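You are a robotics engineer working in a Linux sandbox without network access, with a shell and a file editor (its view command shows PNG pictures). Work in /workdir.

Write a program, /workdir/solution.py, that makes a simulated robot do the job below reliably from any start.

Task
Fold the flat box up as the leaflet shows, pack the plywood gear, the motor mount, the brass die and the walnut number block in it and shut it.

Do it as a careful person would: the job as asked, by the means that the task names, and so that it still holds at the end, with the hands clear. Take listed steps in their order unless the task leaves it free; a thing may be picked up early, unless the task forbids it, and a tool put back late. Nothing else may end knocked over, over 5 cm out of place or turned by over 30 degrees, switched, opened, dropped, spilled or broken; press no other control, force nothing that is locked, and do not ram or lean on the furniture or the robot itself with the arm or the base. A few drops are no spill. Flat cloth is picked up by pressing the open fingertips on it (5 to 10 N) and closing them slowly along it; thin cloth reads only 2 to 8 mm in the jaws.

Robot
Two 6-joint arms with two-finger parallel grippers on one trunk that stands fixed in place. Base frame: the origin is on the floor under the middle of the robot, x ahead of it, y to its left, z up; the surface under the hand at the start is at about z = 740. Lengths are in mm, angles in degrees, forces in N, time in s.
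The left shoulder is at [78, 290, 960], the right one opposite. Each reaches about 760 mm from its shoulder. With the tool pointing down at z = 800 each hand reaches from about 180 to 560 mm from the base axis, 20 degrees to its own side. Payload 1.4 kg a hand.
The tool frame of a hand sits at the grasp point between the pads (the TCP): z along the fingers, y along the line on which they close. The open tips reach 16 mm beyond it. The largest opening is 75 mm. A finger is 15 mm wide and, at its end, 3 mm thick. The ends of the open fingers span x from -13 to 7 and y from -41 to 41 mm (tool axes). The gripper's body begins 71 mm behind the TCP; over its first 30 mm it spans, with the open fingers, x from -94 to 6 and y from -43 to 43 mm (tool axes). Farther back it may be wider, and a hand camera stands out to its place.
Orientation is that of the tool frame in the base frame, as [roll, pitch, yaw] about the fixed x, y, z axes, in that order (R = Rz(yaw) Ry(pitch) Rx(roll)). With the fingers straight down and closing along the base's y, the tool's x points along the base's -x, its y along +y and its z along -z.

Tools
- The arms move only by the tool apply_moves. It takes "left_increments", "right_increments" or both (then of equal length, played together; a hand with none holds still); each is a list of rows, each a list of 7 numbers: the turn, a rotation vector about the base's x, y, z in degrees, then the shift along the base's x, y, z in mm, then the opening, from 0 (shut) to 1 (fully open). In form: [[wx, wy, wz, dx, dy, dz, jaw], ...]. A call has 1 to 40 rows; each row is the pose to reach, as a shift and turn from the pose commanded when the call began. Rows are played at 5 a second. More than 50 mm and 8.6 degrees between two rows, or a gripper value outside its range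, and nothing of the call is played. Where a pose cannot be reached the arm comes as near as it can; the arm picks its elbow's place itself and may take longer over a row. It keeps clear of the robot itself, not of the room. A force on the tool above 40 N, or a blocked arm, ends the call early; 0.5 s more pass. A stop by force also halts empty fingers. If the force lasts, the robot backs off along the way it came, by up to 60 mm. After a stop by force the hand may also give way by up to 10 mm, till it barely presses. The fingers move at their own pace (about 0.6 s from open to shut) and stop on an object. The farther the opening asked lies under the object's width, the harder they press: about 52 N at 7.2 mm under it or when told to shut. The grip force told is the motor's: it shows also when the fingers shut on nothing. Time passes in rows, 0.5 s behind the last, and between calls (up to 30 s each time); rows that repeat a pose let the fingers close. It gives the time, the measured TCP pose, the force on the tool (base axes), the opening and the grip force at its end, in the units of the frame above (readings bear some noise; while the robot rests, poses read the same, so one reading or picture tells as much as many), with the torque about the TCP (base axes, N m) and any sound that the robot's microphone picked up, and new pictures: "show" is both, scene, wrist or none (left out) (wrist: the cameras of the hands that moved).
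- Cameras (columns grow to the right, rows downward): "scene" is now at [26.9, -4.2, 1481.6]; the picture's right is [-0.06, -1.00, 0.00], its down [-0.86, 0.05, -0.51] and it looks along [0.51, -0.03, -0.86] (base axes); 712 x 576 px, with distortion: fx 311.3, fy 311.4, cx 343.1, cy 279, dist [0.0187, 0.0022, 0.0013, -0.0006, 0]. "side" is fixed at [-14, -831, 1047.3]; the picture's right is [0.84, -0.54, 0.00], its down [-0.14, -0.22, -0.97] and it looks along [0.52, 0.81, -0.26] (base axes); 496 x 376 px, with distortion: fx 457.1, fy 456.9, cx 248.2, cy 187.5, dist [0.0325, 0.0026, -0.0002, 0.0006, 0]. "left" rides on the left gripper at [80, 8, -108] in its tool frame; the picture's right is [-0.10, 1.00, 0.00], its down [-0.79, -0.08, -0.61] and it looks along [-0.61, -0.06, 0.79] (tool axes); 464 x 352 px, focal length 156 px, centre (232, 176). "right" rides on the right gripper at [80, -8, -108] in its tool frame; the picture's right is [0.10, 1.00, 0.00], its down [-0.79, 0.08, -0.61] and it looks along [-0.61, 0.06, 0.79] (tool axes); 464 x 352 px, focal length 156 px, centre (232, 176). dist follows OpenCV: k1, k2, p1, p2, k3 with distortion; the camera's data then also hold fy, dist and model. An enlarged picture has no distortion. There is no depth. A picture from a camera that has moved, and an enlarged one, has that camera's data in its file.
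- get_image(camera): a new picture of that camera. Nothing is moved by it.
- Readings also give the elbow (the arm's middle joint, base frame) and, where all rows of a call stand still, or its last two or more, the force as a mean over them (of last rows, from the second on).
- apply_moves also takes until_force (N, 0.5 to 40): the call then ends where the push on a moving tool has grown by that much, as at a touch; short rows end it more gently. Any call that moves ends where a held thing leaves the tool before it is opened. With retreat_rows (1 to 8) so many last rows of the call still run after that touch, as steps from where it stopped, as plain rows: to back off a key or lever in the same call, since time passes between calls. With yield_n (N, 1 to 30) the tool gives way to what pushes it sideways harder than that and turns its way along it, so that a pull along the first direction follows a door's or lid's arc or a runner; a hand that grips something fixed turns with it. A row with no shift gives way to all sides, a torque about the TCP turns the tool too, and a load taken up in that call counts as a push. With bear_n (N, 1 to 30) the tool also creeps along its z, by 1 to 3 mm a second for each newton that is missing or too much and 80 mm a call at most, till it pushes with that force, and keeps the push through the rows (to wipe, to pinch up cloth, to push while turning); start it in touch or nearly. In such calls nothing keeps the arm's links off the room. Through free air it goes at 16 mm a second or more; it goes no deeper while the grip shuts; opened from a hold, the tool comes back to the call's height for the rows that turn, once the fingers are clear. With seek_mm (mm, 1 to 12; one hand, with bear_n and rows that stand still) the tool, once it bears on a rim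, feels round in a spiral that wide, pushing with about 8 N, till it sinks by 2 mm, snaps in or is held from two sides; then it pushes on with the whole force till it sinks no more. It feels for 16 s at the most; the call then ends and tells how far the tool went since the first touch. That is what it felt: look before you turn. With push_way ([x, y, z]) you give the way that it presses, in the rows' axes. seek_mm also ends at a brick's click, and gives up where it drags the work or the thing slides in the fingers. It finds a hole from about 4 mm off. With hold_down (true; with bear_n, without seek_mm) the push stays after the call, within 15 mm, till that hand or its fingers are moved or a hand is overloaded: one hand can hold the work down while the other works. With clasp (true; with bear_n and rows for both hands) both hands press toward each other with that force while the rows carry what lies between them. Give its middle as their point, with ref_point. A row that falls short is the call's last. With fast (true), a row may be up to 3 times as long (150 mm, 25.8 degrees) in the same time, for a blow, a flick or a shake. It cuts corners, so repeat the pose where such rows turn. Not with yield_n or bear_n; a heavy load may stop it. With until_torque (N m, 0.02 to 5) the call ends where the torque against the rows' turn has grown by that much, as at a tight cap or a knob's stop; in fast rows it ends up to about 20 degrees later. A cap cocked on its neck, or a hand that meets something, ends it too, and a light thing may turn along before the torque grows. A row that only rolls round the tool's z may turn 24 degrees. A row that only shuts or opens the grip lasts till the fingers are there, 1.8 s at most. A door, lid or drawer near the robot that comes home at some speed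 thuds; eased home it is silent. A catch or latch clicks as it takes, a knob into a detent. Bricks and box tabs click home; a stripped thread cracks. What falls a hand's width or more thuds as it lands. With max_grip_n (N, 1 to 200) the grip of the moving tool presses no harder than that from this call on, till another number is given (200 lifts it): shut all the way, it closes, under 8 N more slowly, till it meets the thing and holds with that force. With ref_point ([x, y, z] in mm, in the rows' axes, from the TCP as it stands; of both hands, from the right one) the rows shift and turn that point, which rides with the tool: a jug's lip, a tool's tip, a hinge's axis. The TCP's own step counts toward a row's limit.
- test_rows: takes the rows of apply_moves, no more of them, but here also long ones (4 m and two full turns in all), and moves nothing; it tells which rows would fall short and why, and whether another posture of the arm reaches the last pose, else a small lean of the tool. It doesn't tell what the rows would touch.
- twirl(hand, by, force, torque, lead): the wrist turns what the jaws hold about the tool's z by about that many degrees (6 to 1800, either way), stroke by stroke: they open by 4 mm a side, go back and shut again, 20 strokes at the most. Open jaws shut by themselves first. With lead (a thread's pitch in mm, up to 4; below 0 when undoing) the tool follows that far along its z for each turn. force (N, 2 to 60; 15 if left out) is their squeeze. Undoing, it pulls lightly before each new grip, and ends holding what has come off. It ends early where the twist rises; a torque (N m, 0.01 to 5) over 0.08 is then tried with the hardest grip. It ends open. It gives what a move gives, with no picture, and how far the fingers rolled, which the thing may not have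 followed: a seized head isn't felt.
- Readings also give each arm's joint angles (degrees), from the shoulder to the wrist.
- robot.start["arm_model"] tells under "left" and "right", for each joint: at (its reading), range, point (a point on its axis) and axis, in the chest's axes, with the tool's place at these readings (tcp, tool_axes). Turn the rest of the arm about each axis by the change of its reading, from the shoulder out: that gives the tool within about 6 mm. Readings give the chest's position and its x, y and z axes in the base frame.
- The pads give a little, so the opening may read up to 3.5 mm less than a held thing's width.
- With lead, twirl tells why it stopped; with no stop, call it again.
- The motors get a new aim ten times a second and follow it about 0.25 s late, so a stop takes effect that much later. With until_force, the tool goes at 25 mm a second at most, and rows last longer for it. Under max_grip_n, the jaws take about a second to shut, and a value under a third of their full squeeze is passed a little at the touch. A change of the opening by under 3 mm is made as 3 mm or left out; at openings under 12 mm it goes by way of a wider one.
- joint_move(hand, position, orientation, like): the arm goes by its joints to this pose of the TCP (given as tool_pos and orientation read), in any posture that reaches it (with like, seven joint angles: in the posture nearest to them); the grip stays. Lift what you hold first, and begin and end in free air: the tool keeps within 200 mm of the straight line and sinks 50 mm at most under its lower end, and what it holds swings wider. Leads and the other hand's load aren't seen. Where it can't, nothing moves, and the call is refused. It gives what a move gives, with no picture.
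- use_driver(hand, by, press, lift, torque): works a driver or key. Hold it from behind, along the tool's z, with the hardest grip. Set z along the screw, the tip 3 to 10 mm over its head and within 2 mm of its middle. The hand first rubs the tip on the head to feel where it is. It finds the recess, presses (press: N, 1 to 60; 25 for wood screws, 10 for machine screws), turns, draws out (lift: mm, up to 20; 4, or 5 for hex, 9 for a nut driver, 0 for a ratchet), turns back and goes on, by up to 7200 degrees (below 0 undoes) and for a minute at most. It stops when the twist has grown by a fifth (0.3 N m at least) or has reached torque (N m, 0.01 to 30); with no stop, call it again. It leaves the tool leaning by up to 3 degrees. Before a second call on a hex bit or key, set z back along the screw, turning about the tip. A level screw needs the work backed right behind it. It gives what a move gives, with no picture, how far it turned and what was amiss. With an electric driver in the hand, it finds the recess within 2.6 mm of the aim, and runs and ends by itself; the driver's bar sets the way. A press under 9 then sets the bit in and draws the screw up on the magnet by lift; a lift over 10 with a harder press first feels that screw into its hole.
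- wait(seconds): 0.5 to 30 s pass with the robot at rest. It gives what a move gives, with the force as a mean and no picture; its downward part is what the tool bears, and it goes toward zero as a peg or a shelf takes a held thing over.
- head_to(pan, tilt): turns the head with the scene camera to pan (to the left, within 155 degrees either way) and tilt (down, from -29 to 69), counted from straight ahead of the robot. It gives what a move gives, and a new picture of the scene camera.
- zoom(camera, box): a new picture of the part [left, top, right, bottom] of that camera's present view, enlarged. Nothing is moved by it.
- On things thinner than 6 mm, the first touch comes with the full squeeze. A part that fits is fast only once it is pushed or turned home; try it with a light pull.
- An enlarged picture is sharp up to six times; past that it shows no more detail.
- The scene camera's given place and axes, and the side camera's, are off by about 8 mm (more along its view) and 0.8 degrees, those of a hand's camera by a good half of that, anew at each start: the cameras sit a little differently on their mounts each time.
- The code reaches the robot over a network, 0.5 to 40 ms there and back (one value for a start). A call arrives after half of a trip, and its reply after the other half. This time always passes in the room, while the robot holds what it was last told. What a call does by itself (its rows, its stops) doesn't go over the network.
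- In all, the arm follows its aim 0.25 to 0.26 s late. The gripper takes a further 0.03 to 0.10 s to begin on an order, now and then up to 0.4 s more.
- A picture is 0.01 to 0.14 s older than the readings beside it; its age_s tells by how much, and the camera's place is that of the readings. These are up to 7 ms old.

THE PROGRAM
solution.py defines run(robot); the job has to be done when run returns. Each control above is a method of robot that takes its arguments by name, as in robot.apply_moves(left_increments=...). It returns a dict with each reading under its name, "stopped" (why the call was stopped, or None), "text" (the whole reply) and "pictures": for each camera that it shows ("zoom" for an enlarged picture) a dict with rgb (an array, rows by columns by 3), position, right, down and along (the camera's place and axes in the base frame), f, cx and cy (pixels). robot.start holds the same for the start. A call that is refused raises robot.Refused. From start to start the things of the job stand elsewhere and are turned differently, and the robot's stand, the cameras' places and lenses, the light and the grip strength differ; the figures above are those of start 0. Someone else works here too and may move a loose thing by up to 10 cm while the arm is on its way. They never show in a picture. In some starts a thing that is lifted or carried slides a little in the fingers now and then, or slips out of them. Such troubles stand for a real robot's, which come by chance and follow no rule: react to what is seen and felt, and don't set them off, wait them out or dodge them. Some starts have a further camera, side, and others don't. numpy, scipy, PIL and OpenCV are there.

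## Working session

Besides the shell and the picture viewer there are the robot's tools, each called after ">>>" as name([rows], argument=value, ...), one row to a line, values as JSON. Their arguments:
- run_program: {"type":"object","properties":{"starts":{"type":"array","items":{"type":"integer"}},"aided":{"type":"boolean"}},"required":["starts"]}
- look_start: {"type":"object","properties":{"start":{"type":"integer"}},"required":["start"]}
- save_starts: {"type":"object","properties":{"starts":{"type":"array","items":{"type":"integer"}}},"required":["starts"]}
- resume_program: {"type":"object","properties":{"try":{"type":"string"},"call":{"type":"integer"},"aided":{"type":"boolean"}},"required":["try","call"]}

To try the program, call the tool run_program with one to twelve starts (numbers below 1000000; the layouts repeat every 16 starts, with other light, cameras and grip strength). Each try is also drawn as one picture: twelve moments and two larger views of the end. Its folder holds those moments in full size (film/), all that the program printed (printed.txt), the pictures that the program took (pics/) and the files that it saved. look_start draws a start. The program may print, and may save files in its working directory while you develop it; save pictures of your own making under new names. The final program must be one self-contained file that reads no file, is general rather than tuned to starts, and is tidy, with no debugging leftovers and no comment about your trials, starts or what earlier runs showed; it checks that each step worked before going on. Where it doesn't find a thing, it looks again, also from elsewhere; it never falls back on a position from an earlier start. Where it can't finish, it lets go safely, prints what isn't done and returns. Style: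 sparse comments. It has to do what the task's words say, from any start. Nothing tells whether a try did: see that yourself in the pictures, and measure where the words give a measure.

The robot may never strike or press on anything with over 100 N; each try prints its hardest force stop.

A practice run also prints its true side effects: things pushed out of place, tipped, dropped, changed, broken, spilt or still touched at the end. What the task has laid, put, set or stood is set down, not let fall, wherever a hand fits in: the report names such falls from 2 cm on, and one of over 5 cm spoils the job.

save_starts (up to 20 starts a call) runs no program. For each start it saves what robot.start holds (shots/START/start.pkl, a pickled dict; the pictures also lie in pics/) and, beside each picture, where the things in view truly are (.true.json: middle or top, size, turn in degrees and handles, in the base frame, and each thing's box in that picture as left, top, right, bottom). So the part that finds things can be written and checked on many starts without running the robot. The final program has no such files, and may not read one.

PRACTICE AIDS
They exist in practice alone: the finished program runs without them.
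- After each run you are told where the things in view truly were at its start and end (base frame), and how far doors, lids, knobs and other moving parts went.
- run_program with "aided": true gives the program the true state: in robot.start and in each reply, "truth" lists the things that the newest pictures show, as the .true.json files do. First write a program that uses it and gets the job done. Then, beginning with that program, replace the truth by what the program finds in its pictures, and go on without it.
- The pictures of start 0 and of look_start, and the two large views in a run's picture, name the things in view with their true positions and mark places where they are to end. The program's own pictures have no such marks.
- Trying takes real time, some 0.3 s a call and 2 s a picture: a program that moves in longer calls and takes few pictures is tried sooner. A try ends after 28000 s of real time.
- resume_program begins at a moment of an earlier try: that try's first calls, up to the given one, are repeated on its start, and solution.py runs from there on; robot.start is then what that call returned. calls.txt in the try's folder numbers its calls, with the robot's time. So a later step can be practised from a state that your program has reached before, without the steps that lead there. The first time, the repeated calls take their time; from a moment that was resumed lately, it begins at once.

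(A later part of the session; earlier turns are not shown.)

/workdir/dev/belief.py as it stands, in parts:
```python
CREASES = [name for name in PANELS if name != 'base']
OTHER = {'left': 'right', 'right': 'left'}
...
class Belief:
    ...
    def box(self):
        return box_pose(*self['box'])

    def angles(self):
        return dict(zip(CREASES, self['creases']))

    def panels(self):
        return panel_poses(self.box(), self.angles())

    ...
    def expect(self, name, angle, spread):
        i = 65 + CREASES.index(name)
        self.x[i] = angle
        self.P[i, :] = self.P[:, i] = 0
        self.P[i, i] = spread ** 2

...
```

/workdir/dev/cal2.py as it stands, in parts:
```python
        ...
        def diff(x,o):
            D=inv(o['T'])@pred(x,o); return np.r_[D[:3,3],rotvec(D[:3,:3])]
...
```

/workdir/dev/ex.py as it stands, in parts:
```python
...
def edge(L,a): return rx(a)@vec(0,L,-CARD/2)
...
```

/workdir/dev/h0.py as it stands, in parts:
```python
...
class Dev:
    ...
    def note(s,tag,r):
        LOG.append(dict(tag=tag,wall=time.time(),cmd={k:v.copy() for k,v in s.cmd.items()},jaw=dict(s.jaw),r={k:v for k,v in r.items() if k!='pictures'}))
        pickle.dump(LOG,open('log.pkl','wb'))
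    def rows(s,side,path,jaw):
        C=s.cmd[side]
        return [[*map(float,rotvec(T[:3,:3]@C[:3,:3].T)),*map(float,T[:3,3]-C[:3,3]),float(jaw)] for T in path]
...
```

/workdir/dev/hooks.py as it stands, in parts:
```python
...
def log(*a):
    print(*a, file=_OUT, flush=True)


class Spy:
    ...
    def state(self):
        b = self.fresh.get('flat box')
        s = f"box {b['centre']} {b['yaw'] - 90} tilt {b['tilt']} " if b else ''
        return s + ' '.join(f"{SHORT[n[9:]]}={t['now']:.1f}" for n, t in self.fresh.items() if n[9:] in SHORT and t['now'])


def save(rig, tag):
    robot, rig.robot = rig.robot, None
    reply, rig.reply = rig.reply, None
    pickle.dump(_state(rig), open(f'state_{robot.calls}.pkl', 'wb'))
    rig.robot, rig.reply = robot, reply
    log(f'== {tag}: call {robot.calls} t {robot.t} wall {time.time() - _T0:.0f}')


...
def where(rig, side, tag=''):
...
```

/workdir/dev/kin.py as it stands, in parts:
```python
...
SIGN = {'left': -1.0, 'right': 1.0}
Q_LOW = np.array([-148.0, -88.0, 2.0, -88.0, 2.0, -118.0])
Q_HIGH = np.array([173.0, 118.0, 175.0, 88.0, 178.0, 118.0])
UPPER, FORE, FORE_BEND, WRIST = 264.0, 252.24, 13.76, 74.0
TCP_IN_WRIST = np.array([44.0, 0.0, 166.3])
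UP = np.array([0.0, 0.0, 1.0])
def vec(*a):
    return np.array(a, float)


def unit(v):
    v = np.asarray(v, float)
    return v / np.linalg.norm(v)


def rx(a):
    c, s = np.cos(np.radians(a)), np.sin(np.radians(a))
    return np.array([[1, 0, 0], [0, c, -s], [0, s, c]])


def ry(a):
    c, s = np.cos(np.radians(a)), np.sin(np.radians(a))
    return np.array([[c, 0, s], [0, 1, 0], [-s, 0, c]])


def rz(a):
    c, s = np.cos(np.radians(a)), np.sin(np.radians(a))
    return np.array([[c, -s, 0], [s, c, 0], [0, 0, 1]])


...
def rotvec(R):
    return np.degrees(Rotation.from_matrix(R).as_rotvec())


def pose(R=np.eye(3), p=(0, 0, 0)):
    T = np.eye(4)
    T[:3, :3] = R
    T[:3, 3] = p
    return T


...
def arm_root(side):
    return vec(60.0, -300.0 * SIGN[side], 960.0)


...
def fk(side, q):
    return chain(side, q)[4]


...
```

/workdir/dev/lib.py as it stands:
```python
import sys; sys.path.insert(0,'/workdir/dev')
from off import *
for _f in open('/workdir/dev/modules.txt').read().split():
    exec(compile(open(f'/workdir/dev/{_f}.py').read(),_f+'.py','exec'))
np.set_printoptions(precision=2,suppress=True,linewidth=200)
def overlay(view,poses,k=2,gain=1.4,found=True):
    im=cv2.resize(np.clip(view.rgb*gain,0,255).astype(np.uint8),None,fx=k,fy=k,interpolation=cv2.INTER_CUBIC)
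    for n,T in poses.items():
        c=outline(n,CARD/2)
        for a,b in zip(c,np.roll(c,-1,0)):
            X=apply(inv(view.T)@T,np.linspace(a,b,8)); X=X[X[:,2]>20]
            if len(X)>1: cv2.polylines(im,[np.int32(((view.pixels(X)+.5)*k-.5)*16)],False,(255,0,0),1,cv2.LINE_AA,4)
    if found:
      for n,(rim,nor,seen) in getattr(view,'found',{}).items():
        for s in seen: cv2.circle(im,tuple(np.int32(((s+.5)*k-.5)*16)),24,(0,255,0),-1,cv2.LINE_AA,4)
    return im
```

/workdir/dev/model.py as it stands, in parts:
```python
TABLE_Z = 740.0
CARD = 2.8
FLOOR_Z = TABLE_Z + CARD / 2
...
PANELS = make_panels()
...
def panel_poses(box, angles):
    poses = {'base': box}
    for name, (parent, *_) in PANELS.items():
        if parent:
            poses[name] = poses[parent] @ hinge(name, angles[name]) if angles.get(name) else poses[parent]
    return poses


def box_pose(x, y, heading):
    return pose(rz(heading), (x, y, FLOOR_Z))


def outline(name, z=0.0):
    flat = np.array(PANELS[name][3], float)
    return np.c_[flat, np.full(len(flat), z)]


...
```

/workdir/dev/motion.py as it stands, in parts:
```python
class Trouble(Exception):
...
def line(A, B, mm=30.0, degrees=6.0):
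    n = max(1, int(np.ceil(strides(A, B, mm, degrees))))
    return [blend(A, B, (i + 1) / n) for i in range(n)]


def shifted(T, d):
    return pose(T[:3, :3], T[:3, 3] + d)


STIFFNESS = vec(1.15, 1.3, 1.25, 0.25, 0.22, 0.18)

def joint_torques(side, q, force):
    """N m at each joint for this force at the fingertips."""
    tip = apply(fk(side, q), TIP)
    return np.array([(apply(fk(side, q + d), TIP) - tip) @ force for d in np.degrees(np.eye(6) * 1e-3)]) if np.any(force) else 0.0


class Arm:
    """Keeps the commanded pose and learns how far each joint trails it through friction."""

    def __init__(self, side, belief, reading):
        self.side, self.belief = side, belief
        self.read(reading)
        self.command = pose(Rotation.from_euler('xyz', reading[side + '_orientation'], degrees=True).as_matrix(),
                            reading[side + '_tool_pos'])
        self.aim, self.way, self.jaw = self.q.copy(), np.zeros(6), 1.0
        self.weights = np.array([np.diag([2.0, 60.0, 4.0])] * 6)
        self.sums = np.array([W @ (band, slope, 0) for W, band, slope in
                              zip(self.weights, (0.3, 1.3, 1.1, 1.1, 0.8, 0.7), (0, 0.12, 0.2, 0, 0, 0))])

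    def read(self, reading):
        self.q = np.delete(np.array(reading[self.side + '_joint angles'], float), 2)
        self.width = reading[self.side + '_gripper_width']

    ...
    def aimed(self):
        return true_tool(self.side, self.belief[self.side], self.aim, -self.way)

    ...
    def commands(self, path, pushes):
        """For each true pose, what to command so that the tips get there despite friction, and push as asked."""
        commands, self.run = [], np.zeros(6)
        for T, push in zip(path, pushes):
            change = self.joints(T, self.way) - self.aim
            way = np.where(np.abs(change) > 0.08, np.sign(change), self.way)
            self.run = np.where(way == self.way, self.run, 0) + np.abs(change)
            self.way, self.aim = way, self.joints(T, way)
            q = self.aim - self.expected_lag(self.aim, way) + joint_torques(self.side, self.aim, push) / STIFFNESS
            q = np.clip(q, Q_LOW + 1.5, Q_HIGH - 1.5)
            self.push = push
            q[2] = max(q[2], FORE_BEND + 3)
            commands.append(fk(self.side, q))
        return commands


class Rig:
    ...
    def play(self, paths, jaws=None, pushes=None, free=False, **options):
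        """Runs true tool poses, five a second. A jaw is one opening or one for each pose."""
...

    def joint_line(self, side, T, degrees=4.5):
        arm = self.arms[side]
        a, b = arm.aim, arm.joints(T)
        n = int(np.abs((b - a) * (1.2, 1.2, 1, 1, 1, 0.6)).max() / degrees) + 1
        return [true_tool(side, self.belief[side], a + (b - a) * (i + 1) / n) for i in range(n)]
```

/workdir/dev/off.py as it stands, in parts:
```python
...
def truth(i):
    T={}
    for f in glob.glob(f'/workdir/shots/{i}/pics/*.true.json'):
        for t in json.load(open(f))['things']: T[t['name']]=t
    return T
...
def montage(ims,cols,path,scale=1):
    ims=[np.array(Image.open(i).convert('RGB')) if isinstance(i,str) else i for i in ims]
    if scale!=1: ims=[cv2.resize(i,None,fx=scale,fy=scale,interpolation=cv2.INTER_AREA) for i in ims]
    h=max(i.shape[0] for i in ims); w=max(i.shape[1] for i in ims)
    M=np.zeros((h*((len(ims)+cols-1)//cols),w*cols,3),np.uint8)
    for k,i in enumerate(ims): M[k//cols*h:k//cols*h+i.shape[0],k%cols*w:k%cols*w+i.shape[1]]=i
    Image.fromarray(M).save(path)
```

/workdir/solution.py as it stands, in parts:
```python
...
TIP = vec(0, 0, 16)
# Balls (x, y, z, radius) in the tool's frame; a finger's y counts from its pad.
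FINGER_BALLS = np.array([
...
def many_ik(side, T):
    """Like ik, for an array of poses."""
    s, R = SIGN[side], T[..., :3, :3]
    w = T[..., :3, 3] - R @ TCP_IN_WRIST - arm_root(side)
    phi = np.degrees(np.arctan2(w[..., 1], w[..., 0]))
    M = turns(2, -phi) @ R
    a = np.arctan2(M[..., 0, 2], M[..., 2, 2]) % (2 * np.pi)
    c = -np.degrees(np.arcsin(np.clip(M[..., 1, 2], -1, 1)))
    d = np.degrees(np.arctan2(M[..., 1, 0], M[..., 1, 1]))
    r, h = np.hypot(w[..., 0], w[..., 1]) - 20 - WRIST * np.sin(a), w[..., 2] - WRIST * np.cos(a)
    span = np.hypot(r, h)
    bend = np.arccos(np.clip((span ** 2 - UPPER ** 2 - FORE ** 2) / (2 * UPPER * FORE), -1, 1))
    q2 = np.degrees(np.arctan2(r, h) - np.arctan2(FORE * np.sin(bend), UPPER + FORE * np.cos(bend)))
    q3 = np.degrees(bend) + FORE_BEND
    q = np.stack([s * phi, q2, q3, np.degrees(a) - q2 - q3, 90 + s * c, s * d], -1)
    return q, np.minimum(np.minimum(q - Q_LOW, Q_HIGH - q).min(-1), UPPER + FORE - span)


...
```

View /tmp/a.png

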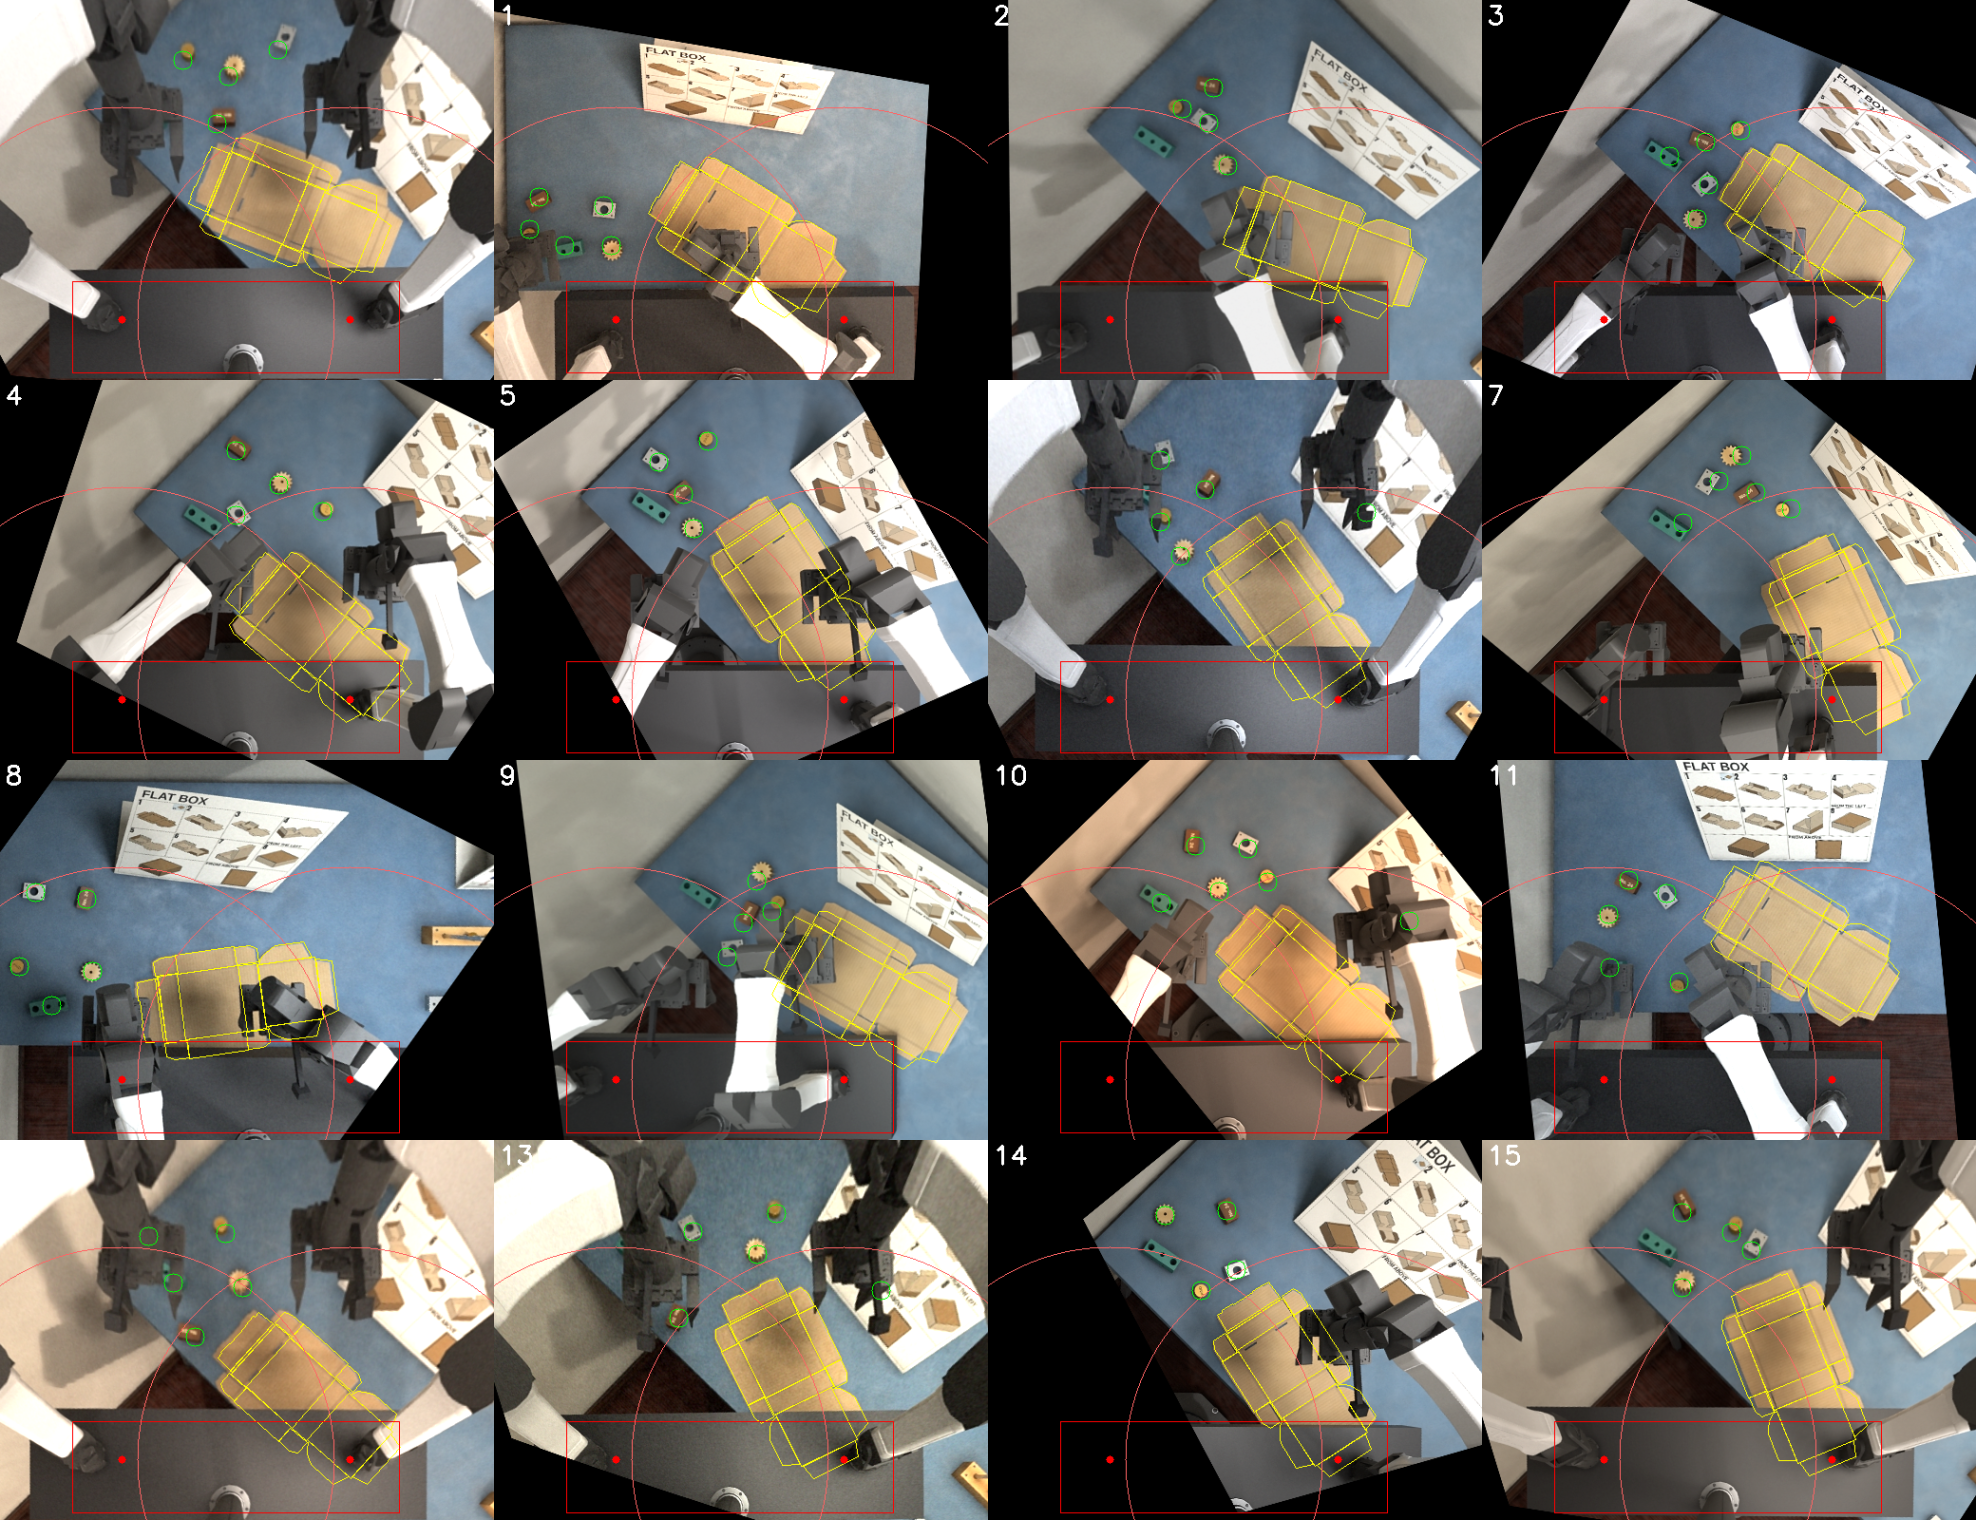

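```bash
cd /workdir/dev; cat > see.py <<'E'
import sys,glob,os
from off import *
d=sorted(glob.glob('/workdir/runs/*'))[-1] if sys.argv[1]=='last' else glob.glob(f'/workdir/runs/{int(sys.argv[1]):03d}_*')[0]
f=sorted(glob.glob(d+'/snap_*.jpg'))
if len(sys.argv)>3: f=f[int(sys.argv[2])-1:int(sys.argv[3])]
elif len(sys.argv)>2: f=[f[int(i)-1] for i in sys.argv[2].split(',')]
else: print(d); print(open(d+'/log.txt').read())
if f: montage(f[:12],min(4,len(f)),'/tmp/a.png',1 if len(f)<=3 else 0.8)
else: Image.new('RGB',(8,8)).save('/tmp/a.png')
E
cat > shape.py <<'E'


TRUNK = vec(-80, -430, 790), vec(160, 430, 850)
TIP = vec(0, 0, 16)
DOWN = ry(180)
STIFFNESS = vec(1.15, 1.3, 1.25, 0.25, 0.22, 0.18)
# Balls (x, y, z, radius) in the tool's frame; a finger's y counts from its pad.
FINGER_BALLS = np.array([
    (3.5, 1, 13.5, 2.5), (-3, 1, 13.5, 2.5), (2, 2, 3, 4), (-13, 2, 1, 4), (1, 3, -12, 5), (-14, 3, -12, 5),
    (-28, 3, -13, 5), (-1, 6, -28, 8), (-22, 6, -28, 8), (-44, 5, -28, 7), (-3, 12, -49, 12), (-28, 12, -49, 12),
    (-52, 10, -47, 11), (-72, 8, -47, 9), (-90, 8, -51, 8)], float)
BODY_BALLS = np.array([(x, y, -76, 16) for x in (-6, -44, -82) for y in (-32, 0, 32)]
                      + [(-44, 0, z, 33) for z in (-105, -135, -165)]
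                      + [(x, 0, -121, 10) for x in (5, 25, 45, 65)] + [(88, 0, -118, 23)], float)
RADII = np.r_[FINGER_BALLS[:, 3], FINGER_BALLS[:, 3], BODY_BALLS[:, 3], 35, 35, 40, 45, 40, 38, 38, 38, 52, 40, 40]
IS_FINGER = np.arange(len(RADII)) < 2 * len(FINGER_BALLS)
IS_TIP = IS_FINGER & (RADII < 4.5)
HAND_BALLS = 2 * len(FINGER_BALLS) + len(BODY_BALLS)
SHUT_FINGERS = np.array([(x, s * np.interp(d, (0, 28, 72), (2.7, 5, 23) if x > 0 else (2.7, 5, 14)), -d)
                         for d in np.arange(0, 56, 2.0) for x in (6, -5 - d) for s in (-1, 1)])


def turns(axis, degrees):
    a = np.radians(np.asarray(degrees, float))
    R = np.zeros(a.shape + (3, 3))
    i, j = (axis + 1) % 3, (axis + 2) % 3
    R[..., axis, axis], R[..., i, i], R[..., j, j], R[..., j, i], R[..., i, j] = 1, np.cos(a), np.cos(a), np.sin(a), -np.sin(a)
    return R


def tip_poses(R, tip):
    """Tool poses with these orientations whose fingertips lie at these points."""
    p = tip - R @ TIP
    T = np.zeros(p.shape[:-1] + (4, 4))
    T[..., :3, :3], T[..., :3, 3], T[..., 3, 3] = R, p, 1
    return T


def lifted(T, d):
    T = np.array(T)
    T[..., :3, 3] += d
    return T


def many_ik(side, T):
    """Like ik, for an array of poses."""
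    s, R = SIGN[side], T[..., :3, :3]
    w = T[..., :3, 3] - R @ TCP_IN_WRIST - arm_root(side)
    phi = np.degrees(np.arctan2(w[..., 1], w[..., 0]))
    M = turns(2, -phi) @ R
    a = np.arctan2(M[..., 0, 2], M[..., 2, 2]) % (2 * np.pi)
    c = -np.degrees(np.arcsin(np.clip(M[..., 1, 2], -1, 1)))
    d = np.degrees(np.arctan2(M[..., 1, 0], M[..., 1, 1]))
    r, h = np.hypot(w[..., 0], w[..., 1]) - 20 - WRIST * np.sin(a), w[..., 2] - WRIST * np.cos(a)
    bend = np.arccos(np.clip((r * r + h * h - UPPER ** 2 - FORE ** 2) / (2 * UPPER * FORE), -1, 1))
    q2 = np.degrees(np.arctan2(r, h) - np.arctan2(FORE * np.sin(bend), UPPER + FORE * np.cos(bend)))
    q3 = np.degrees(bend) + FORE_BEND
    return np.stack([s * phi, q2, q3, np.degrees(a) - q2 - q3, 90 + s * c, s * d], -1)


def joint_room(q):
    """Degrees to the nearest end of a joint's range, or to a stretched elbow."""
    return np.minimum(np.minimum(q - Q_LOW, Q_HIGH - q).min(-1), (q[..., 2] - 30) / 2)


def links(side, q):
    """Each joint's place and the axes of the link behind it, for an array of joint angles."""
    s = SIGN[side]
    Z = turns(2, s * q[..., 0])
    shoulder = arm_root(side) + 20 * Z[..., 0]
    elbow = shoulder + UPPER * (Z @ turns(1, q[..., 1]))[..., 2]
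    F = Z @ turns(1, q[..., 1] + q[..., 2])
    pitch = elbow + 245 * F[..., 2] - 60 * F[..., 0]
    A = Z @ turns(1, q[..., 1] + q[..., 2] + q[..., 3])
    R = A @ turns(0, s * (q[..., 4] - 90)) @ turns(2, s * q[..., 5])
    return shoulder, elbow, pitch, pitch + WRIST * A[..., 2], F, A, R


def deflection(side, q, force):
    """How far the soft joints have to be overdriven for this force at the fingertips."""
    shoulder, elbow, pitch, wrist, _, A, R = links(side, q)
    tip, s = wrist + R @ (TCP_IN_WRIST + TIP), SIGN[side]
    joints = [(arm_root(side), s * UP), (shoulder, A[..., 1]), (elbow, A[..., 1]), (pitch, A[..., 1]),
              (wrist, s * A[..., 0]), (wrist, s * R[..., 2])]
    return np.stack([(np.cross(tip - p, force) * axis).sum(-1) for p, axis in joints], -1) / 1000 / STIFFNESS


def arm_balls(side, q, opening):
    """Centres of the balls that stand for an arm."""
    shoulder, elbow, pitch, wrist, F, A, R = links(side, q)
    finger = FINGER_BALLS[:, :3]
    local = np.r_[finger, finger * (1, -1, 1), BODY_BALLS[:, :3]] + TCP_IN_WRIST
    local[-1, 1] = -8 * SIGN[side]
    spread = np.outer(np.r_[np.ones(len(finger)), -np.ones(len(finger)), np.zeros(len(BODY_BALLS))], (0, 0.5, 0))
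    hand = wrist[..., None, :] + (local + np.asarray(opening, float)[..., None, None] * spread) @ np.swapaxes(R, -1, -2)
    rest = [wrist - 48 * A[..., 0], wrist - 70 * A[..., 0], (wrist + pitch) / 2 - 30 * A[..., 0]]
    rest += [pitch - k * F[..., 2] for k in (0, 45, 90, 135, 180)]
    rest += [elbow - 25 * F[..., 0], 0.7 * elbow + 0.3 * shoulder, 0.4 * elbow + 0.6 * shoulder]
    return np.concatenate([hand, np.stack(rest, -2)], -2)


def block_gap(points, low, high):
    d = np.maximum(low - points, points - high)
    out = np.maximum(d, 0)
    return np.sqrt(np.einsum('...i,...i', out, out)) + np.minimum(np.maximum(np.maximum(d[..., 0], d[..., 1]), d[..., 2]), 0)


def seen_from(T, points):
    return (points - T[..., None, :3, 3]) @ T[..., :3, :3]


def trunk_gap(balls):
    return (block_gap(balls, *TRUNK) - RADII).min(-1)


def arms_gap(a, b):
    square = (a * a).sum(-1)[..., :, None] + (b * b).sum(-1)[..., None, :] - 2 * a @ np.swapaxes(b, -1, -2)
    return (np.sqrt(np.maximum(square, 0)) - RADII - RADII[:, None]).min((-1, -2))
E
python3 - <<'E'
s=open('/workdir/dev/motion.py').read()
a=s.index('STIFFNESS = '); b=s.index('class Arm:')
s=s[:a]+s[b:]
s=s.replace("joint_torques(self.side, self.aim, push) / STIFFNESS","deflection(self.side, self.aim, push)")
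s=s.replace("            self.push = push\n","")
s=s.replace('''def shifted(T, d):
    return pose(T[:3, :3], T[:3, 3] + d)


''','')
open('/workdir/dev/motion.py','w').write(s)
open('/workdir/dev/modules.txt','w').write('kin shape model vision belief motion plan fold\n')
E
cat > plan.py <<'E'


PANEL_BOUNDS = {name: (outline(name, -CARD / 2).min(0), outline(name, CARD / 2).max(0)) for name in PANELS}
PARKS = [vec(a, b, c, d, 90, 0) for a in (-5, -25, -45, -70) for b, c, d in ((5, 95, 65), (-20, 90, 70))]


class Stroke:
    """Ways of doing one thing with one hand: tool poses [way, step], and for each step the opening, push and box."""

    def __init__(self, T, opening, boxes, pushes=None, touched=(), cost=0.0, notes=None):
        self.T, self.boxes, self.touched = T, boxes, touched
        self.opening = np.broadcast_to(opening, T.shape[:2])
        self.pushes = np.broadcast_to(np.zeros(3) if pushes is None else pushes, T.shape[:2] + (3,))
        self.cost = np.broadcast_to(cost, len(T))
        self.notes = notes


class Way:
    def __init__(self, stroke, side, index, score, q):
        self.side, self.score, self.q = side, score, q
        self.T, self.opening, self.pushes = stroke.T[index], stroke.opening[index], stroke.pushes[index]
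        self.note = stroke.notes[index] if stroke.notes is not None else None
        self.balls = arm_balls(side, q, self.opening)


class Room:
    """What stands round the box, as blocks (pose, low corner, high corner)."""

    def __init__(self):
        self.blocks = {}

    def slack(self, balls, boxes, touched=()):
        """The least clearance beyond what is needed, in mm."""
        slack = trunk_gap(balls) - 14
        height = balls[..., 2] - RADII - TABLE_Z
        slack = np.minimum(slack, np.where(IS_TIP, 8 * (height + 2.5), np.where(IS_FINGER, 4 * height, height - 10)).min(-1))
        for name, (T, low, high) in self.blocks.items():
            gap = block_gap(seen_from(T, balls), low, high) - RADII
            near = 99 if name in touched else 2 * (gap - 3)
            slack = np.minimum(slack, np.where(IS_FINGER, near, gap - 10).min(-1))
        balls, radii, finger = balls[..., :HAND_BALLS + 5, :], RADII[:HAND_BALLS + 5], IS_FINGER[:HAND_BALLS + 5]
        for name, T in boxes.items():
            gap = block_gap(seen_from(T, balls), *PANEL_BOUNDS[name]) - radii
            near = 99 if name in touched else 4 * (gap - 0.5)
            slack = np.minimum(slack, np.where(finger, near, gap - 5).min(-1))
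        return slack

    def ways(self, stroke, sides=tuple(SIGN), count=12):
        """The best of a stroke's ways, for each hand."""
        found = []
        for side in sides:
            q = many_ik(side, stroke.T)
            room = 2 * (joint_room(q).min(1) - 5)
            room[np.abs(np.diff(q, axis=1)).max((1, 2), initial=0) > 100] = -1
            keep = np.flatnonzero(room > 0)
            q, room, opening, pushes = q[keep], room[keep], stroke.opening[keep], stroke.pushes[keep]
            slack = np.minimum(room, self.slack(arm_balls(side, q, opening), stroke.boxes, stroke.touched).min(1))
            if pushes.any():
                driven = q + deflection(side, q, pushes)
                slack = np.minimum(slack, trunk_gap(arm_balls(side, driven, opening)).min(1) - 12)
                slack = np.minimum(slack, 2 * (joint_room(driven).min(1) - 3))
            score = np.minimum(slack, 12) + 0.1 * np.minimum(room, 40) - stroke.cost[keep] - np.maximum(80 - q[..., 2].min(1), 0) / 8
            for i in [i for i in np.argsort(-score) if slack[i] > 0][:count]:
                found.append(Way(stroke, side, keep[i], score[i], q[i]))
        return sorted(found, key=lambda way: -way.score)

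    def pair(self, work, hold):
        """The best way of working together with a way of holding by the other hand."""
        holds, best = self.ways(hold, count=60), None
        for way in self.ways(work):
            others = [h for h in holds if h.side != way.side]
            if not others or best and way.score + others[0].score < best[0]:
                continue
            pressed = np.array([h.balls[-1] for h in others])
            gaps = arms_gap(pressed[:, None], way.balls[None]).min(1) - 22
            for other, gap in zip(others, gaps):
                score = way.score + other.score + min(gap - 25, 0) / 2
                if gap > 0 and (not best or score > best[0]):
                    best = score, way, other
        return best

    def route(self, side, start, goal, opening, other, boxes, load=None):
        """Joint angles to pass through on a free way from start to goal, or None."""
        def slack(q):
            balls = arm_balls(side, q, opening)
            spare = np.minimum(self.slack(balls, boxes) - 6, arms_gap(balls, other) - 16)
            spare = np.minimum(spare, 2 * (balls[..., IS_TIP, 2].min(-1) - TABLE_Z - 25))
            return np.minimum(spare, 4 * (joint_room(q) - 3))

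        ends = np.minimum(slack(np.array([start, goal])) - 3, 0)

        def free(a, b):
            q = np.linspace(a, b, int(np.abs(b - a).max() / 2) + 2)
            near_start, near_goal = (np.abs(q - end).max(1) < 12 for end in (start, goal))
            return (slack(q) >= np.minimum(ends[0] * near_start, ends[1] * near_goal)).all()

        if free(start, goal):
            return [goal]
        rng = np.random.default_rng(0)
        raised = [many_ik(side, lifted(fk(side, q), (0, 0, z))) for q in (start, goal) for z in (40, 90)]
        around = [end + rng.normal(0, 1, (25, 6)) * (12, 12, 15, 20, 15, 20) for end in (start, goal, (start + goal) / 2)]
        stops = np.concatenate([raised, PARKS, *around])
        stops = stops[slack(stops) > 4]
        length = lambda a, b: np.abs((a - b) * (1.3, 1.3, 1, 0.7, 0.6, 0.4)).max()
        stops = sorted(stops, key=lambda q: length(start, q) + length(q, goal))[:40]
        firsts, lasts = [], []
        for q in stops:
            first, last = free(start, q), free(q, goal)
            if first and last:
                return [q, goal]
            firsts += [q] * int(first)
            lasts += [q] * int(last)
        for a, b in sorted(((a, b) for a in firsts for b in lasts), key=lambda ab: length(start, ab[0]) + length(*ab) + length(ab[1], goal))[:80]:
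            if free(a, b):
                return [a, b, goal]


def leanings(most, count, seed=0):
    """Orientations with the fingers within so many degrees of straight down, and their tilts."""
    rng = np.random.default_rng(seed)
    tilt, toward, yaw = most * rng.random(count) ** 0.7, rng.uniform(0, 360, count), rng.uniform(0, 360, count)
    return turns(2, toward) @ turns(1, tilt) @ turns(2, yaw - toward) @ DOWN, tilt


def box_states(box, angles, changes):
    """Each panel's poses for a list of changes to the angles."""
    states = [panel_poses(box, {**angles, **change}) for change in changes]
    return {name: np.array([state[name] for state in states]) for name in PANELS}


class Mover(Rig):
    """Brings the hands to where they work, round whatever is in the way."""

    def __init__(self, robot):
        super().__init__(robot)
        self.room = Room()

    def balls(self, side):
        arm = self.arms[side]
        return arm_balls(side, many_ik(side, arm.aimed()), 75 * arm.jaw)

    def try_go(self, side, goal, opening):
        arm = self.arms[side]
        start = many_ik(side, arm.aimed())
        stops = self.room.route(side, start, goal, max(opening, 75 * arm.jaw), self.balls(OTHER[side]), self.belief.panels())
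        if stops is None:
            return False
        path = []
        for a, b in zip([start] + stops, stops):
            n = int(np.abs((b - a) * (1.2, 1.2, 1, 0.8, 0.8, 0.7)).max() / 5.5) + 1
            path += [fk(side, q) for q in np.linspace(a, b, n + 1)[1:]]
        self.play({side: path + path[-1:]}, {side: opening / 75}, free=True)
        return True

    def park(self, side, clear_of=None):
        for q in PARKS:
            balls = arm_balls(side, q, 75)
            if self.room.slack(balls, self.belief.panels()) > 15 and (clear_of is None or arms_gap(balls, clear_of).min() > 35):
                if self.try_go(side, q, 75 * self.arms[side].jaw):
                    return
        raise Trouble('the %s arm has nowhere to go' % side)

    def make_room(self, way):
        if arms_gap(self.balls(OTHER[way.side]), way.balls).min() < 30:
            self.park(OTHER[way.side], way.balls)

    def go(self, way):
        if not self.try_go(way.side, way.q[0], way.opening[0]):
            self.park(OTHER[way.side], way.balls)
            if not self.try_go(way.side, way.q[0], way.opening[0]):
                raise Trouble('there is no free way for the %s hand' % way.side)

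    def follow(self, side, T, opening=None, pushes=None, mm=14.0):
        """Passes through these poses from where the hand is, in short rows."""
        arm = self.arms[side]
        T = np.reshape(T, (-1, 4, 4))
        opening = np.broadcast_to(75 * arm.jaw if opening is None else opening, len(T))
        pushes = np.broadcast_to(np.zeros(3) if pushes is None else pushes, (len(T), 3))
        path, jaws, forces, last = [], [], [], (arm.aimed(), 75 * arm.jaw, arm.push)
        for step in zip(T, opening, pushes):
            part = line(last[0], step[0], mm, 7)
            path += part
            jaws += list(np.linspace(last[1], step[1], len(part) + 1)[1:] / 75)
            forces += list(np.linspace(last[2], step[2], len(part) + 1)[1:])
            last = step
        self.play({side: path}, {side: np.clip(jaws, 0, 1)}, {side: forces})
E
python3 - <<'E'
s=open('/workdir/dev/motion.py').read()
s=s.replace("self.aim, self.way, self.jaw = self.q.copy(), np.zeros(6), 1.0","self.aim, self.way, self.jaw, self.push = self.q.copy(), np.zeros(6), 1.0, np.zeros(3)")
s=s.replace("self.way, self.aim = way, self.joints(T, way)","self.way, self.aim, self.push = way, self.joints(T, way), push")
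a=s.index("    def joint_line"); s=s[:a].rstrip()+'\n'
open('/workdir/dev/motion.py','w').write(s)
E
cat > fold.py <<'E'


SPRING = 15.0
FLAP_LENGTH = {'side+': 50.5, 'side-': 50.5, 'wing+': 42.6, 'wing-': 42.6, 'flap': 42.3, 'inner': 48.2}
FLAP_SPAN = {'side+': (-55, 55), 'side-': (-55, 55), 'wing+': (-250, -198), 'wing-': (198, 250), 'flap': (-50, 50),
             'inner': (-16, 16)}


def crease_frame(panels, name):
    """x along the crease, y outward over the flat panel, z up from its parent."""
    parent, point, out, _ = PANELS[name]
    return panels[parent] @ pose(np.c_[np.cross(vec(*out, 0), UP), vec(*out, 0), UP], (*point, 0))


def lever_steps(name, start, end):
    """One finger pins the card inside the crease, the other levers the flap up by its edge.
    Rows: the inner finger's place and height, the hand's roll, the opening, the push and the flap's angle."""
    rim = lambda angle: (rx(angle) @ vec(0, FLAP_LENGTH[name], -CARD / 2))[1:] - (0, CARD / 2)
    flat = start < 5
    inner = -12 if flat else max(-24, rim(start)[0] + 5 - 75)
    wide, roll, press = rim(start)[0] + (4 if flat else 5) - inner, -3.2 * flat, 15 if flat else 9
    steps = [(inner, z, roll, wide, 0, start) for z in (max(rim(start)[1] + 22, 45), 7, 3, 0)]
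    steps += [(inner, 0, roll, wide, press * k, start) for k in (0.5, 1)]
    grip = max(rim(start)[1], 0)
    for k, angle in enumerate(np.r_[start, np.linspace(start + 4, end, int((end - start) / 7) + 2)]):
        slid = min(k, 1) + (angle > 16)
        at = inner + (2 + 3 * slid if flat else 1 + 4 * (angle - start) / (end - start))
        span = rim(angle) - (at, 0)
        length = np.linalg.norm(span)
        roll = np.degrees(np.arctan2(span[1], span[0]) - np.arcsin(min(grip / length, 1)))
        wide = FLAP_LENGTH[name] + 8.5 - 3.2 * slid - 0.5 * (k > 0) if flat else np.sqrt(max(length ** 2 - grip ** 2, 0)) - 1
        steps += [(at, 0, roll, wide, press, angle)] * (2 if k < 2 else 1)
    rest = max(end - SPRING, start)
    wide = min(wide + 24, 75)
    steps += [(at, 0, roll, wide, press * k, rest) for k in (1, 0.4)]
    steps += [(at - 3, 8, roll, wide, 0, rest), (at - 6, max(rim(rest)[1] + 20, 45), roll / 2, wide, 0, rest)]
    return np.array(steps, float)


def lever_stroke(box, angles, name, end, only=None):
    inner, z, roll, opening, press, angle = lever_steps(name, angles[name], end).T
    notes = only or [(along, flip, pitch) for along in np.linspace(*FLAP_SPAN[name], 5) for flip in (0, 180)
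                     for pitch in (-24, -12, 0, 12, 24)]
    along, flip, pitch = np.array(notes, float).T[..., None]
    R = turns(0, roll) @ turns(1, pitch) @ turns(2, flip) @ DOWN
    zero = np.zeros(R.shape[:2])
    pin = np.stack([along + zero, inner + zero, CARD / 2 + z + 2.5 * np.maximum(np.sin(np.radians(roll)), 0) + zero], -1)
    middle = np.stack([zero, opening / 2 + zero, 5.5 * np.abs(np.sin(np.radians(pitch))) + zero], -1)
    T = crease_frame(panel_poses(box, angles), name) @ tip_poses(R, pin + (turns(0, roll) @ middle[..., None])[..., 0])
    touched = (name, PANELS[name][0], 'front') if name == 'inner' else (name, PANELS[name][0])
    return Stroke(T, opening, box_states(box, angles, [{name: a} for a in angle]), -np.outer(press, UP), touched,
                  np.abs(pitch[:, 0]) / 6 + np.abs(along[:, 0] - np.mean(FLAP_SPAN[name])) / 40, notes)


def against(panel, name, spot, R, sign):
    """Poses of the shut fingers as they touch a panel at a spot, pushing along its normal times sign."""
    local = np.swapaxes(panel[..., :3, :3], -1, -2) @ R
    points = SHUT_FINGERS @ np.swapaxes(local, -1, -2)
    low, high = PANEL_BOUNDS[name]
    flat = points[..., :2] + spot[..., None, :]
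    over = ((flat > low[:2] - 1) & (flat < high[:2] + 1)).all(-1)
    depth = np.where(over, sign * points[..., 2], -9).max(-1)
    tip = np.concatenate([np.broadcast_to(spot, depth.shape + (2,)), -sign * (depth[..., None] + CARD / 2)], -1)
    return panel @ tip_poses(local, tip), depth


def hover(T, height=78):
    tip = T[..., 2, 3] + 16 * T[..., 2, 2] - FLOOR_Z
    return lifted(T, np.maximum(height - tip, 30)[..., None] * UP)


def sweep_stroke(box, angles, name, spots, changes, back, sign=1, follow=(0,), tilt=50, only=None):
    """The shut fingers push a panel through these changes of the angles, and leave it as it springs back."""
    boxes = box_states(box, angles, [changes[0]] * 2 + changes + [back] * 3)
    panel = boxes[name]
    if only:
        R, spot, share = (np.array(column) for column in zip(*only))
    else:
        rng = np.random.default_rng(1)
        R = box[:3, :3] @ leanings(tilt, 900)[0]
        spot, share = np.array(spots, float)[rng.integers(len(spots), size=len(R))], rng.choice(follow, len(R))
    turned = np.cumsum([vec(0, 0, 0)] + [rotvec(b[:3, :3] @ a[:3, :3].T) for a, b in zip(panel, panel[1:])], 0)
    turned -= turned[2:-3].mean(0)
    along = Rotation.from_rotvec(np.radians(share[:, None, None] * turned).reshape(-1, 3)).as_matrix()
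    T, depth = against(panel, name, spot[:, None], along.reshape(len(R), -1, 3, 3) @ R[:, None], sign)
    for i, off in ((0, 8), (1, 8), (-2, 6), (-1, 6)):
        T[:, i] = lifted(T[:, i], -sign * off * panel[i, :3, 2])
    T[:, 0], T[:, -1] = hover(T[:, 0]), hover(T[:, -1])
    cost = 0.5 * np.maximum(depth[:, -4] - 5, 0) + 0.3 * np.maximum(depth.max(1) - 10, 0) + 6 * (1 + R[:, 2, 2])
    return Stroke(T, 0, boxes, None, (name,), cost, list(zip(R, spot, share)))


def hold_stroke(boxes, name, low, high, press=10, only=None):
    """The shut fingers pin a panel that lies on the table, clear of all these states of the box."""
    panel = boxes[name][0]
    if only:
        R, spot = (np.array(column) for column in zip(*only))
    else:
        R = panel[:3, :3] @ leanings(45, 1200, 2)[0]
        spot = np.random.default_rng(3).uniform(low, high, (len(R), 2))
    T = against(panel, name, spot, R, -1)[0]
    picks = np.linspace(0, len(boxes[name]) - 1, 5).astype(int)
    T = np.stack([hover(T), lifted(T, 6 * UP)] + [T] * len(picks), 1)
    pushes = -np.outer([0, 0] + [press] * len(picks), UP)
    boxes = {key: states[np.r_[0, 0, picks]] for key, states in boxes.items()}
    return Stroke(T, 0, boxes, pushes, (name,), 10 * (1 + R[:, 2, 2]), list(zip(R, spot)))


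def ear_strokes(box, angles, name, end):
    start, sign = angles[name], np.sign(end - angles[name])
    e, s = (1 if 'front' in name else -1), (1 if name[-1] == '+' else -1)
    spots = [(e * u, s * v) for u in (106, 112) for v in (116, 120)]
    changes = [{name: a} for a in np.linspace(start, end, int(abs(end - start) / 14) + 2)]
    back = {name: end - sign * min(SPRING + 3, abs(end - start))}
    work = lambda box, only=None: sweep_stroke(box, angles, name, spots, changes, back, sign, (0, 0.3), 40, only)
    return work, ('base', (-65, -65), (65, 65))


class Folder(Mover):
    def look(self, side):
        pass

    def lever(self, name, end):
        plan = lambda only=None: lever_stroke(self.belief.box(), self.belief.angles(), name, end, only)
        ways = self.room.ways(plan(), count=1)
        if not ways:
            raise Trouble('no hand can reach the ' + name)
        way = ways[0]
        self.make_room(way)
        self.go(way)
        self.look(way.side)
        stroke = plan([way.note])
        self.follow(way.side, stroke.T[0], stroke.opening[0], stroke.pushes[0])
        self.belief.expect(name, end - SPRING, 8)
        self.look(way.side)
        return way

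    def sweep(self, work, grip):
        stroke = work(self.belief.box())
        best = self.room.pair(stroke, hold_stroke(stroke.boxes, *grip))
        if not best:
            raise Trouble('no way to hold and fold')
        _, way, holder = best
        self.make_room(holder)
        self.go(holder)
        self.look(holder.side)
        hold = hold_stroke(work(self.belief.box(), [way.note]).boxes, *grip, only=[holder.note])
        self.follow(holder.side, hold.T[0, :4], 0, np.r_[np.zeros((3, 3)), hold.pushes[0, 3:4]])
        self.go(way)
        self.look(way.side)
        self.follow(way.side, work(self.belief.box(), [way.note]).T[0], 0)
        self.follow(holder.side, hold.T[0, 2::-1], 0)
        self.look(way.side)
        return way, holder
E
cat > t1.py <<'E'
from lib import *
def leaflet(a,b):
    a,b=vec(*a,740),vec(*b,740); e=unit(b-a); o=np.cross(UP,e)
    return pose(np.c_[e,o,UP]@rx(63),(a+b)/2),vec(-210,0,-60),vec(210,297,0)
room=Room(); room.blocks['leaflet']=leaflet((684,-188),(374,-490))
for n,t in truth(14).items():
    if not n.startswith('flat'): room.blocks[n]=(pose(rz(t['yaw']),t['centre']),-vec(*t['size'])/2,vec(*t['size'])/2)
B=box_pose(325,-154,33); A={n:0 for n in CREASES}
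print(lever_steps('side+',0,31).round(1)); print(lever_steps('side+',47,106).round(1)[5:])
for n in FLAP_LENGTH:
  for a0,a1 in ((0,31),(16,62),(47,106)):
    t=time.time(); w=room.ways(lever_stroke(B,{**A,n:a0},n,a1),count=1); print(n,a0,[(x.side,round(x.score,1),vec(*x.note)) for x in w],round(time.time()-t,2))
A.update({'side+':90,'side-':90})
for n in CREASES:
    if 'ear' in n:
        t=time.time(); work,grip=ear_strokes(B,A,n,105); s=work(B); b=room.pair(s,hold_stroke(s.boxes,*grip))
        print(n,b and (round(b[0]),b[1].side,round(b[1].score),b[1].note[1:],b[2].note[1]),round(time.time()-t,2))
E
python3 t1.py
```

```text
[[-12.   45.   -3.2  66.5   0.    0. ]
 [-12.    7.   -3.2  66.5   0.    0. ]
 [-12.    3.   -3.2  66.5   0.    0. ]
 [-12.    0.   -3.2  66.5   0.    0. ]
 [-12.    0.   -3.2  66.5   7.5   0. ]
 [-12.    0.   -3.2  66.5  15.    0. ]
 [-10.    0.   -2.6  59.   15.    0. ]
 [-10.    0.   -2.6  59.   15.    0. ]
 [ -7.    0.    0.7  55.3  15.    4. ]
 [ -7.    0.    0.7  55.3  15.    4. ]
 [ -7.    0.    5.5  55.3  15.    9.4]
 [ -7.    0.   10.2  55.3  15.   14.8]
 [ -4.    0.   15.8  52.1  15.   20.2]
 [ -4.    0.   20.9  52.1  15.   25.6]
 [ -4.    0.   26.   52.1  15.   31. ]
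 [ -4.    0.   26.   75.   15.   16. ]
 [ -4.    0.   26.   75.    6.   16. ]
 [ -7.    8.   26.   75.    0.   16. ]
 [-10.   45.   13.   75.    0.   16. ]]
[[-24.    0.   -0.   64.5   9.   47. ]
 [-23.    0.    0.   57.5   9.   47. ]
 [-23.    0.    0.   57.5   9.   47. ]
 [-22.7   0.    2.4  56.1   9.   51. ]
 [-22.7   0.    2.4  56.1   9.   51. ]
 [-22.3   0.    6.1  53.9   9.   57.1]
 [-21.9   0.    9.8  51.6   9.   63.2]
 [-21.5   0.   13.5  49.1   9.   69.3]
 [-21.1   0.   17.3  46.5   9.   75.4]
 [-20.7   0.   21.   43.8   9.   81.6]
 [-20.2   0.   24.8  41.    9.   87.7]
 [-19.8   0.   28.5  38.2   9.   93.8]
 [-19.4   0.   32.3  35.2   9.   99.9]
 [-19.    0.   36.2  32.2   9.  106. ]
 [-19.    0.   36.2  56.2   9.   91. ]
 [-19.    0.   36.2  56.2   3.6  91. ]
 [-22.    8.   36.2  56.2   0.   91. ]
 [-25.   69.1  18.1  56.2   0.   91. ]]
side+ 0 [('right', np.float64(15.3), array([27.5,  0. ,  0. ]))] 0.12
side+ 16 [('right', np.float64(15.3), array([27.5,  0. ,  0. ]))] 0.14
side+ 47 [('right', np.float64(15.3), array([27.5,  0. ,  0. ]))] 0.15
side- 0 [('right', np.float64(16.0), array([  0., 180.,   0.]))] 0.11
side- 16 [('right', np.float64(16.0), array([  0., 180.,   0.]))] 0.13
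side- 47 [('right', np.float64(16.0), array([  0., 180.,   0.]))] 0.14
wing+ 0 [] 0.05
wing+ 16 [] 0.06
wing+ 47 [] 0.08
wing- 0 [] 0.05
wing- 16 [] 0.05
wing- 47 [] 0.07
flap 0 [] 0.04
flap 16 [] 0.04
flap 47 [] 0.05
inner 0 [('right', np.float64(12.9), array([  0., 180.,   0.])), ('left', np.float64(9.3), array([-16.,   0., -24.]))] 0.27
inner 16 [('right', np.float64(14.9), array([  0., 180.,   0.])), ('left', np.float64(9.8), array([-16.,   0., -24.]))] 0.29
inner 47 [('right', np.float64(15.3), array([  0., 180.,   0.])), ('left', np.float64(9.8), array([-16.,   0., -24.]))] 0.32
front_ear+ (31, 'left', 15, (array([112., 120.]), np.float64(0.3)), array([-29.6 ,  11.37])) 5.35
back_ear+ None 3.36
front_ear- (28, 'right', 14, (array([ 112., -120.]), np.float64(0.3)), array([-38.49,   0.26])) 3.67
back_ear- (30, 'right', 16, (array([-112., -116.]), np.float64(0.0)), array([26.9 , 42.37])) 3.56
```

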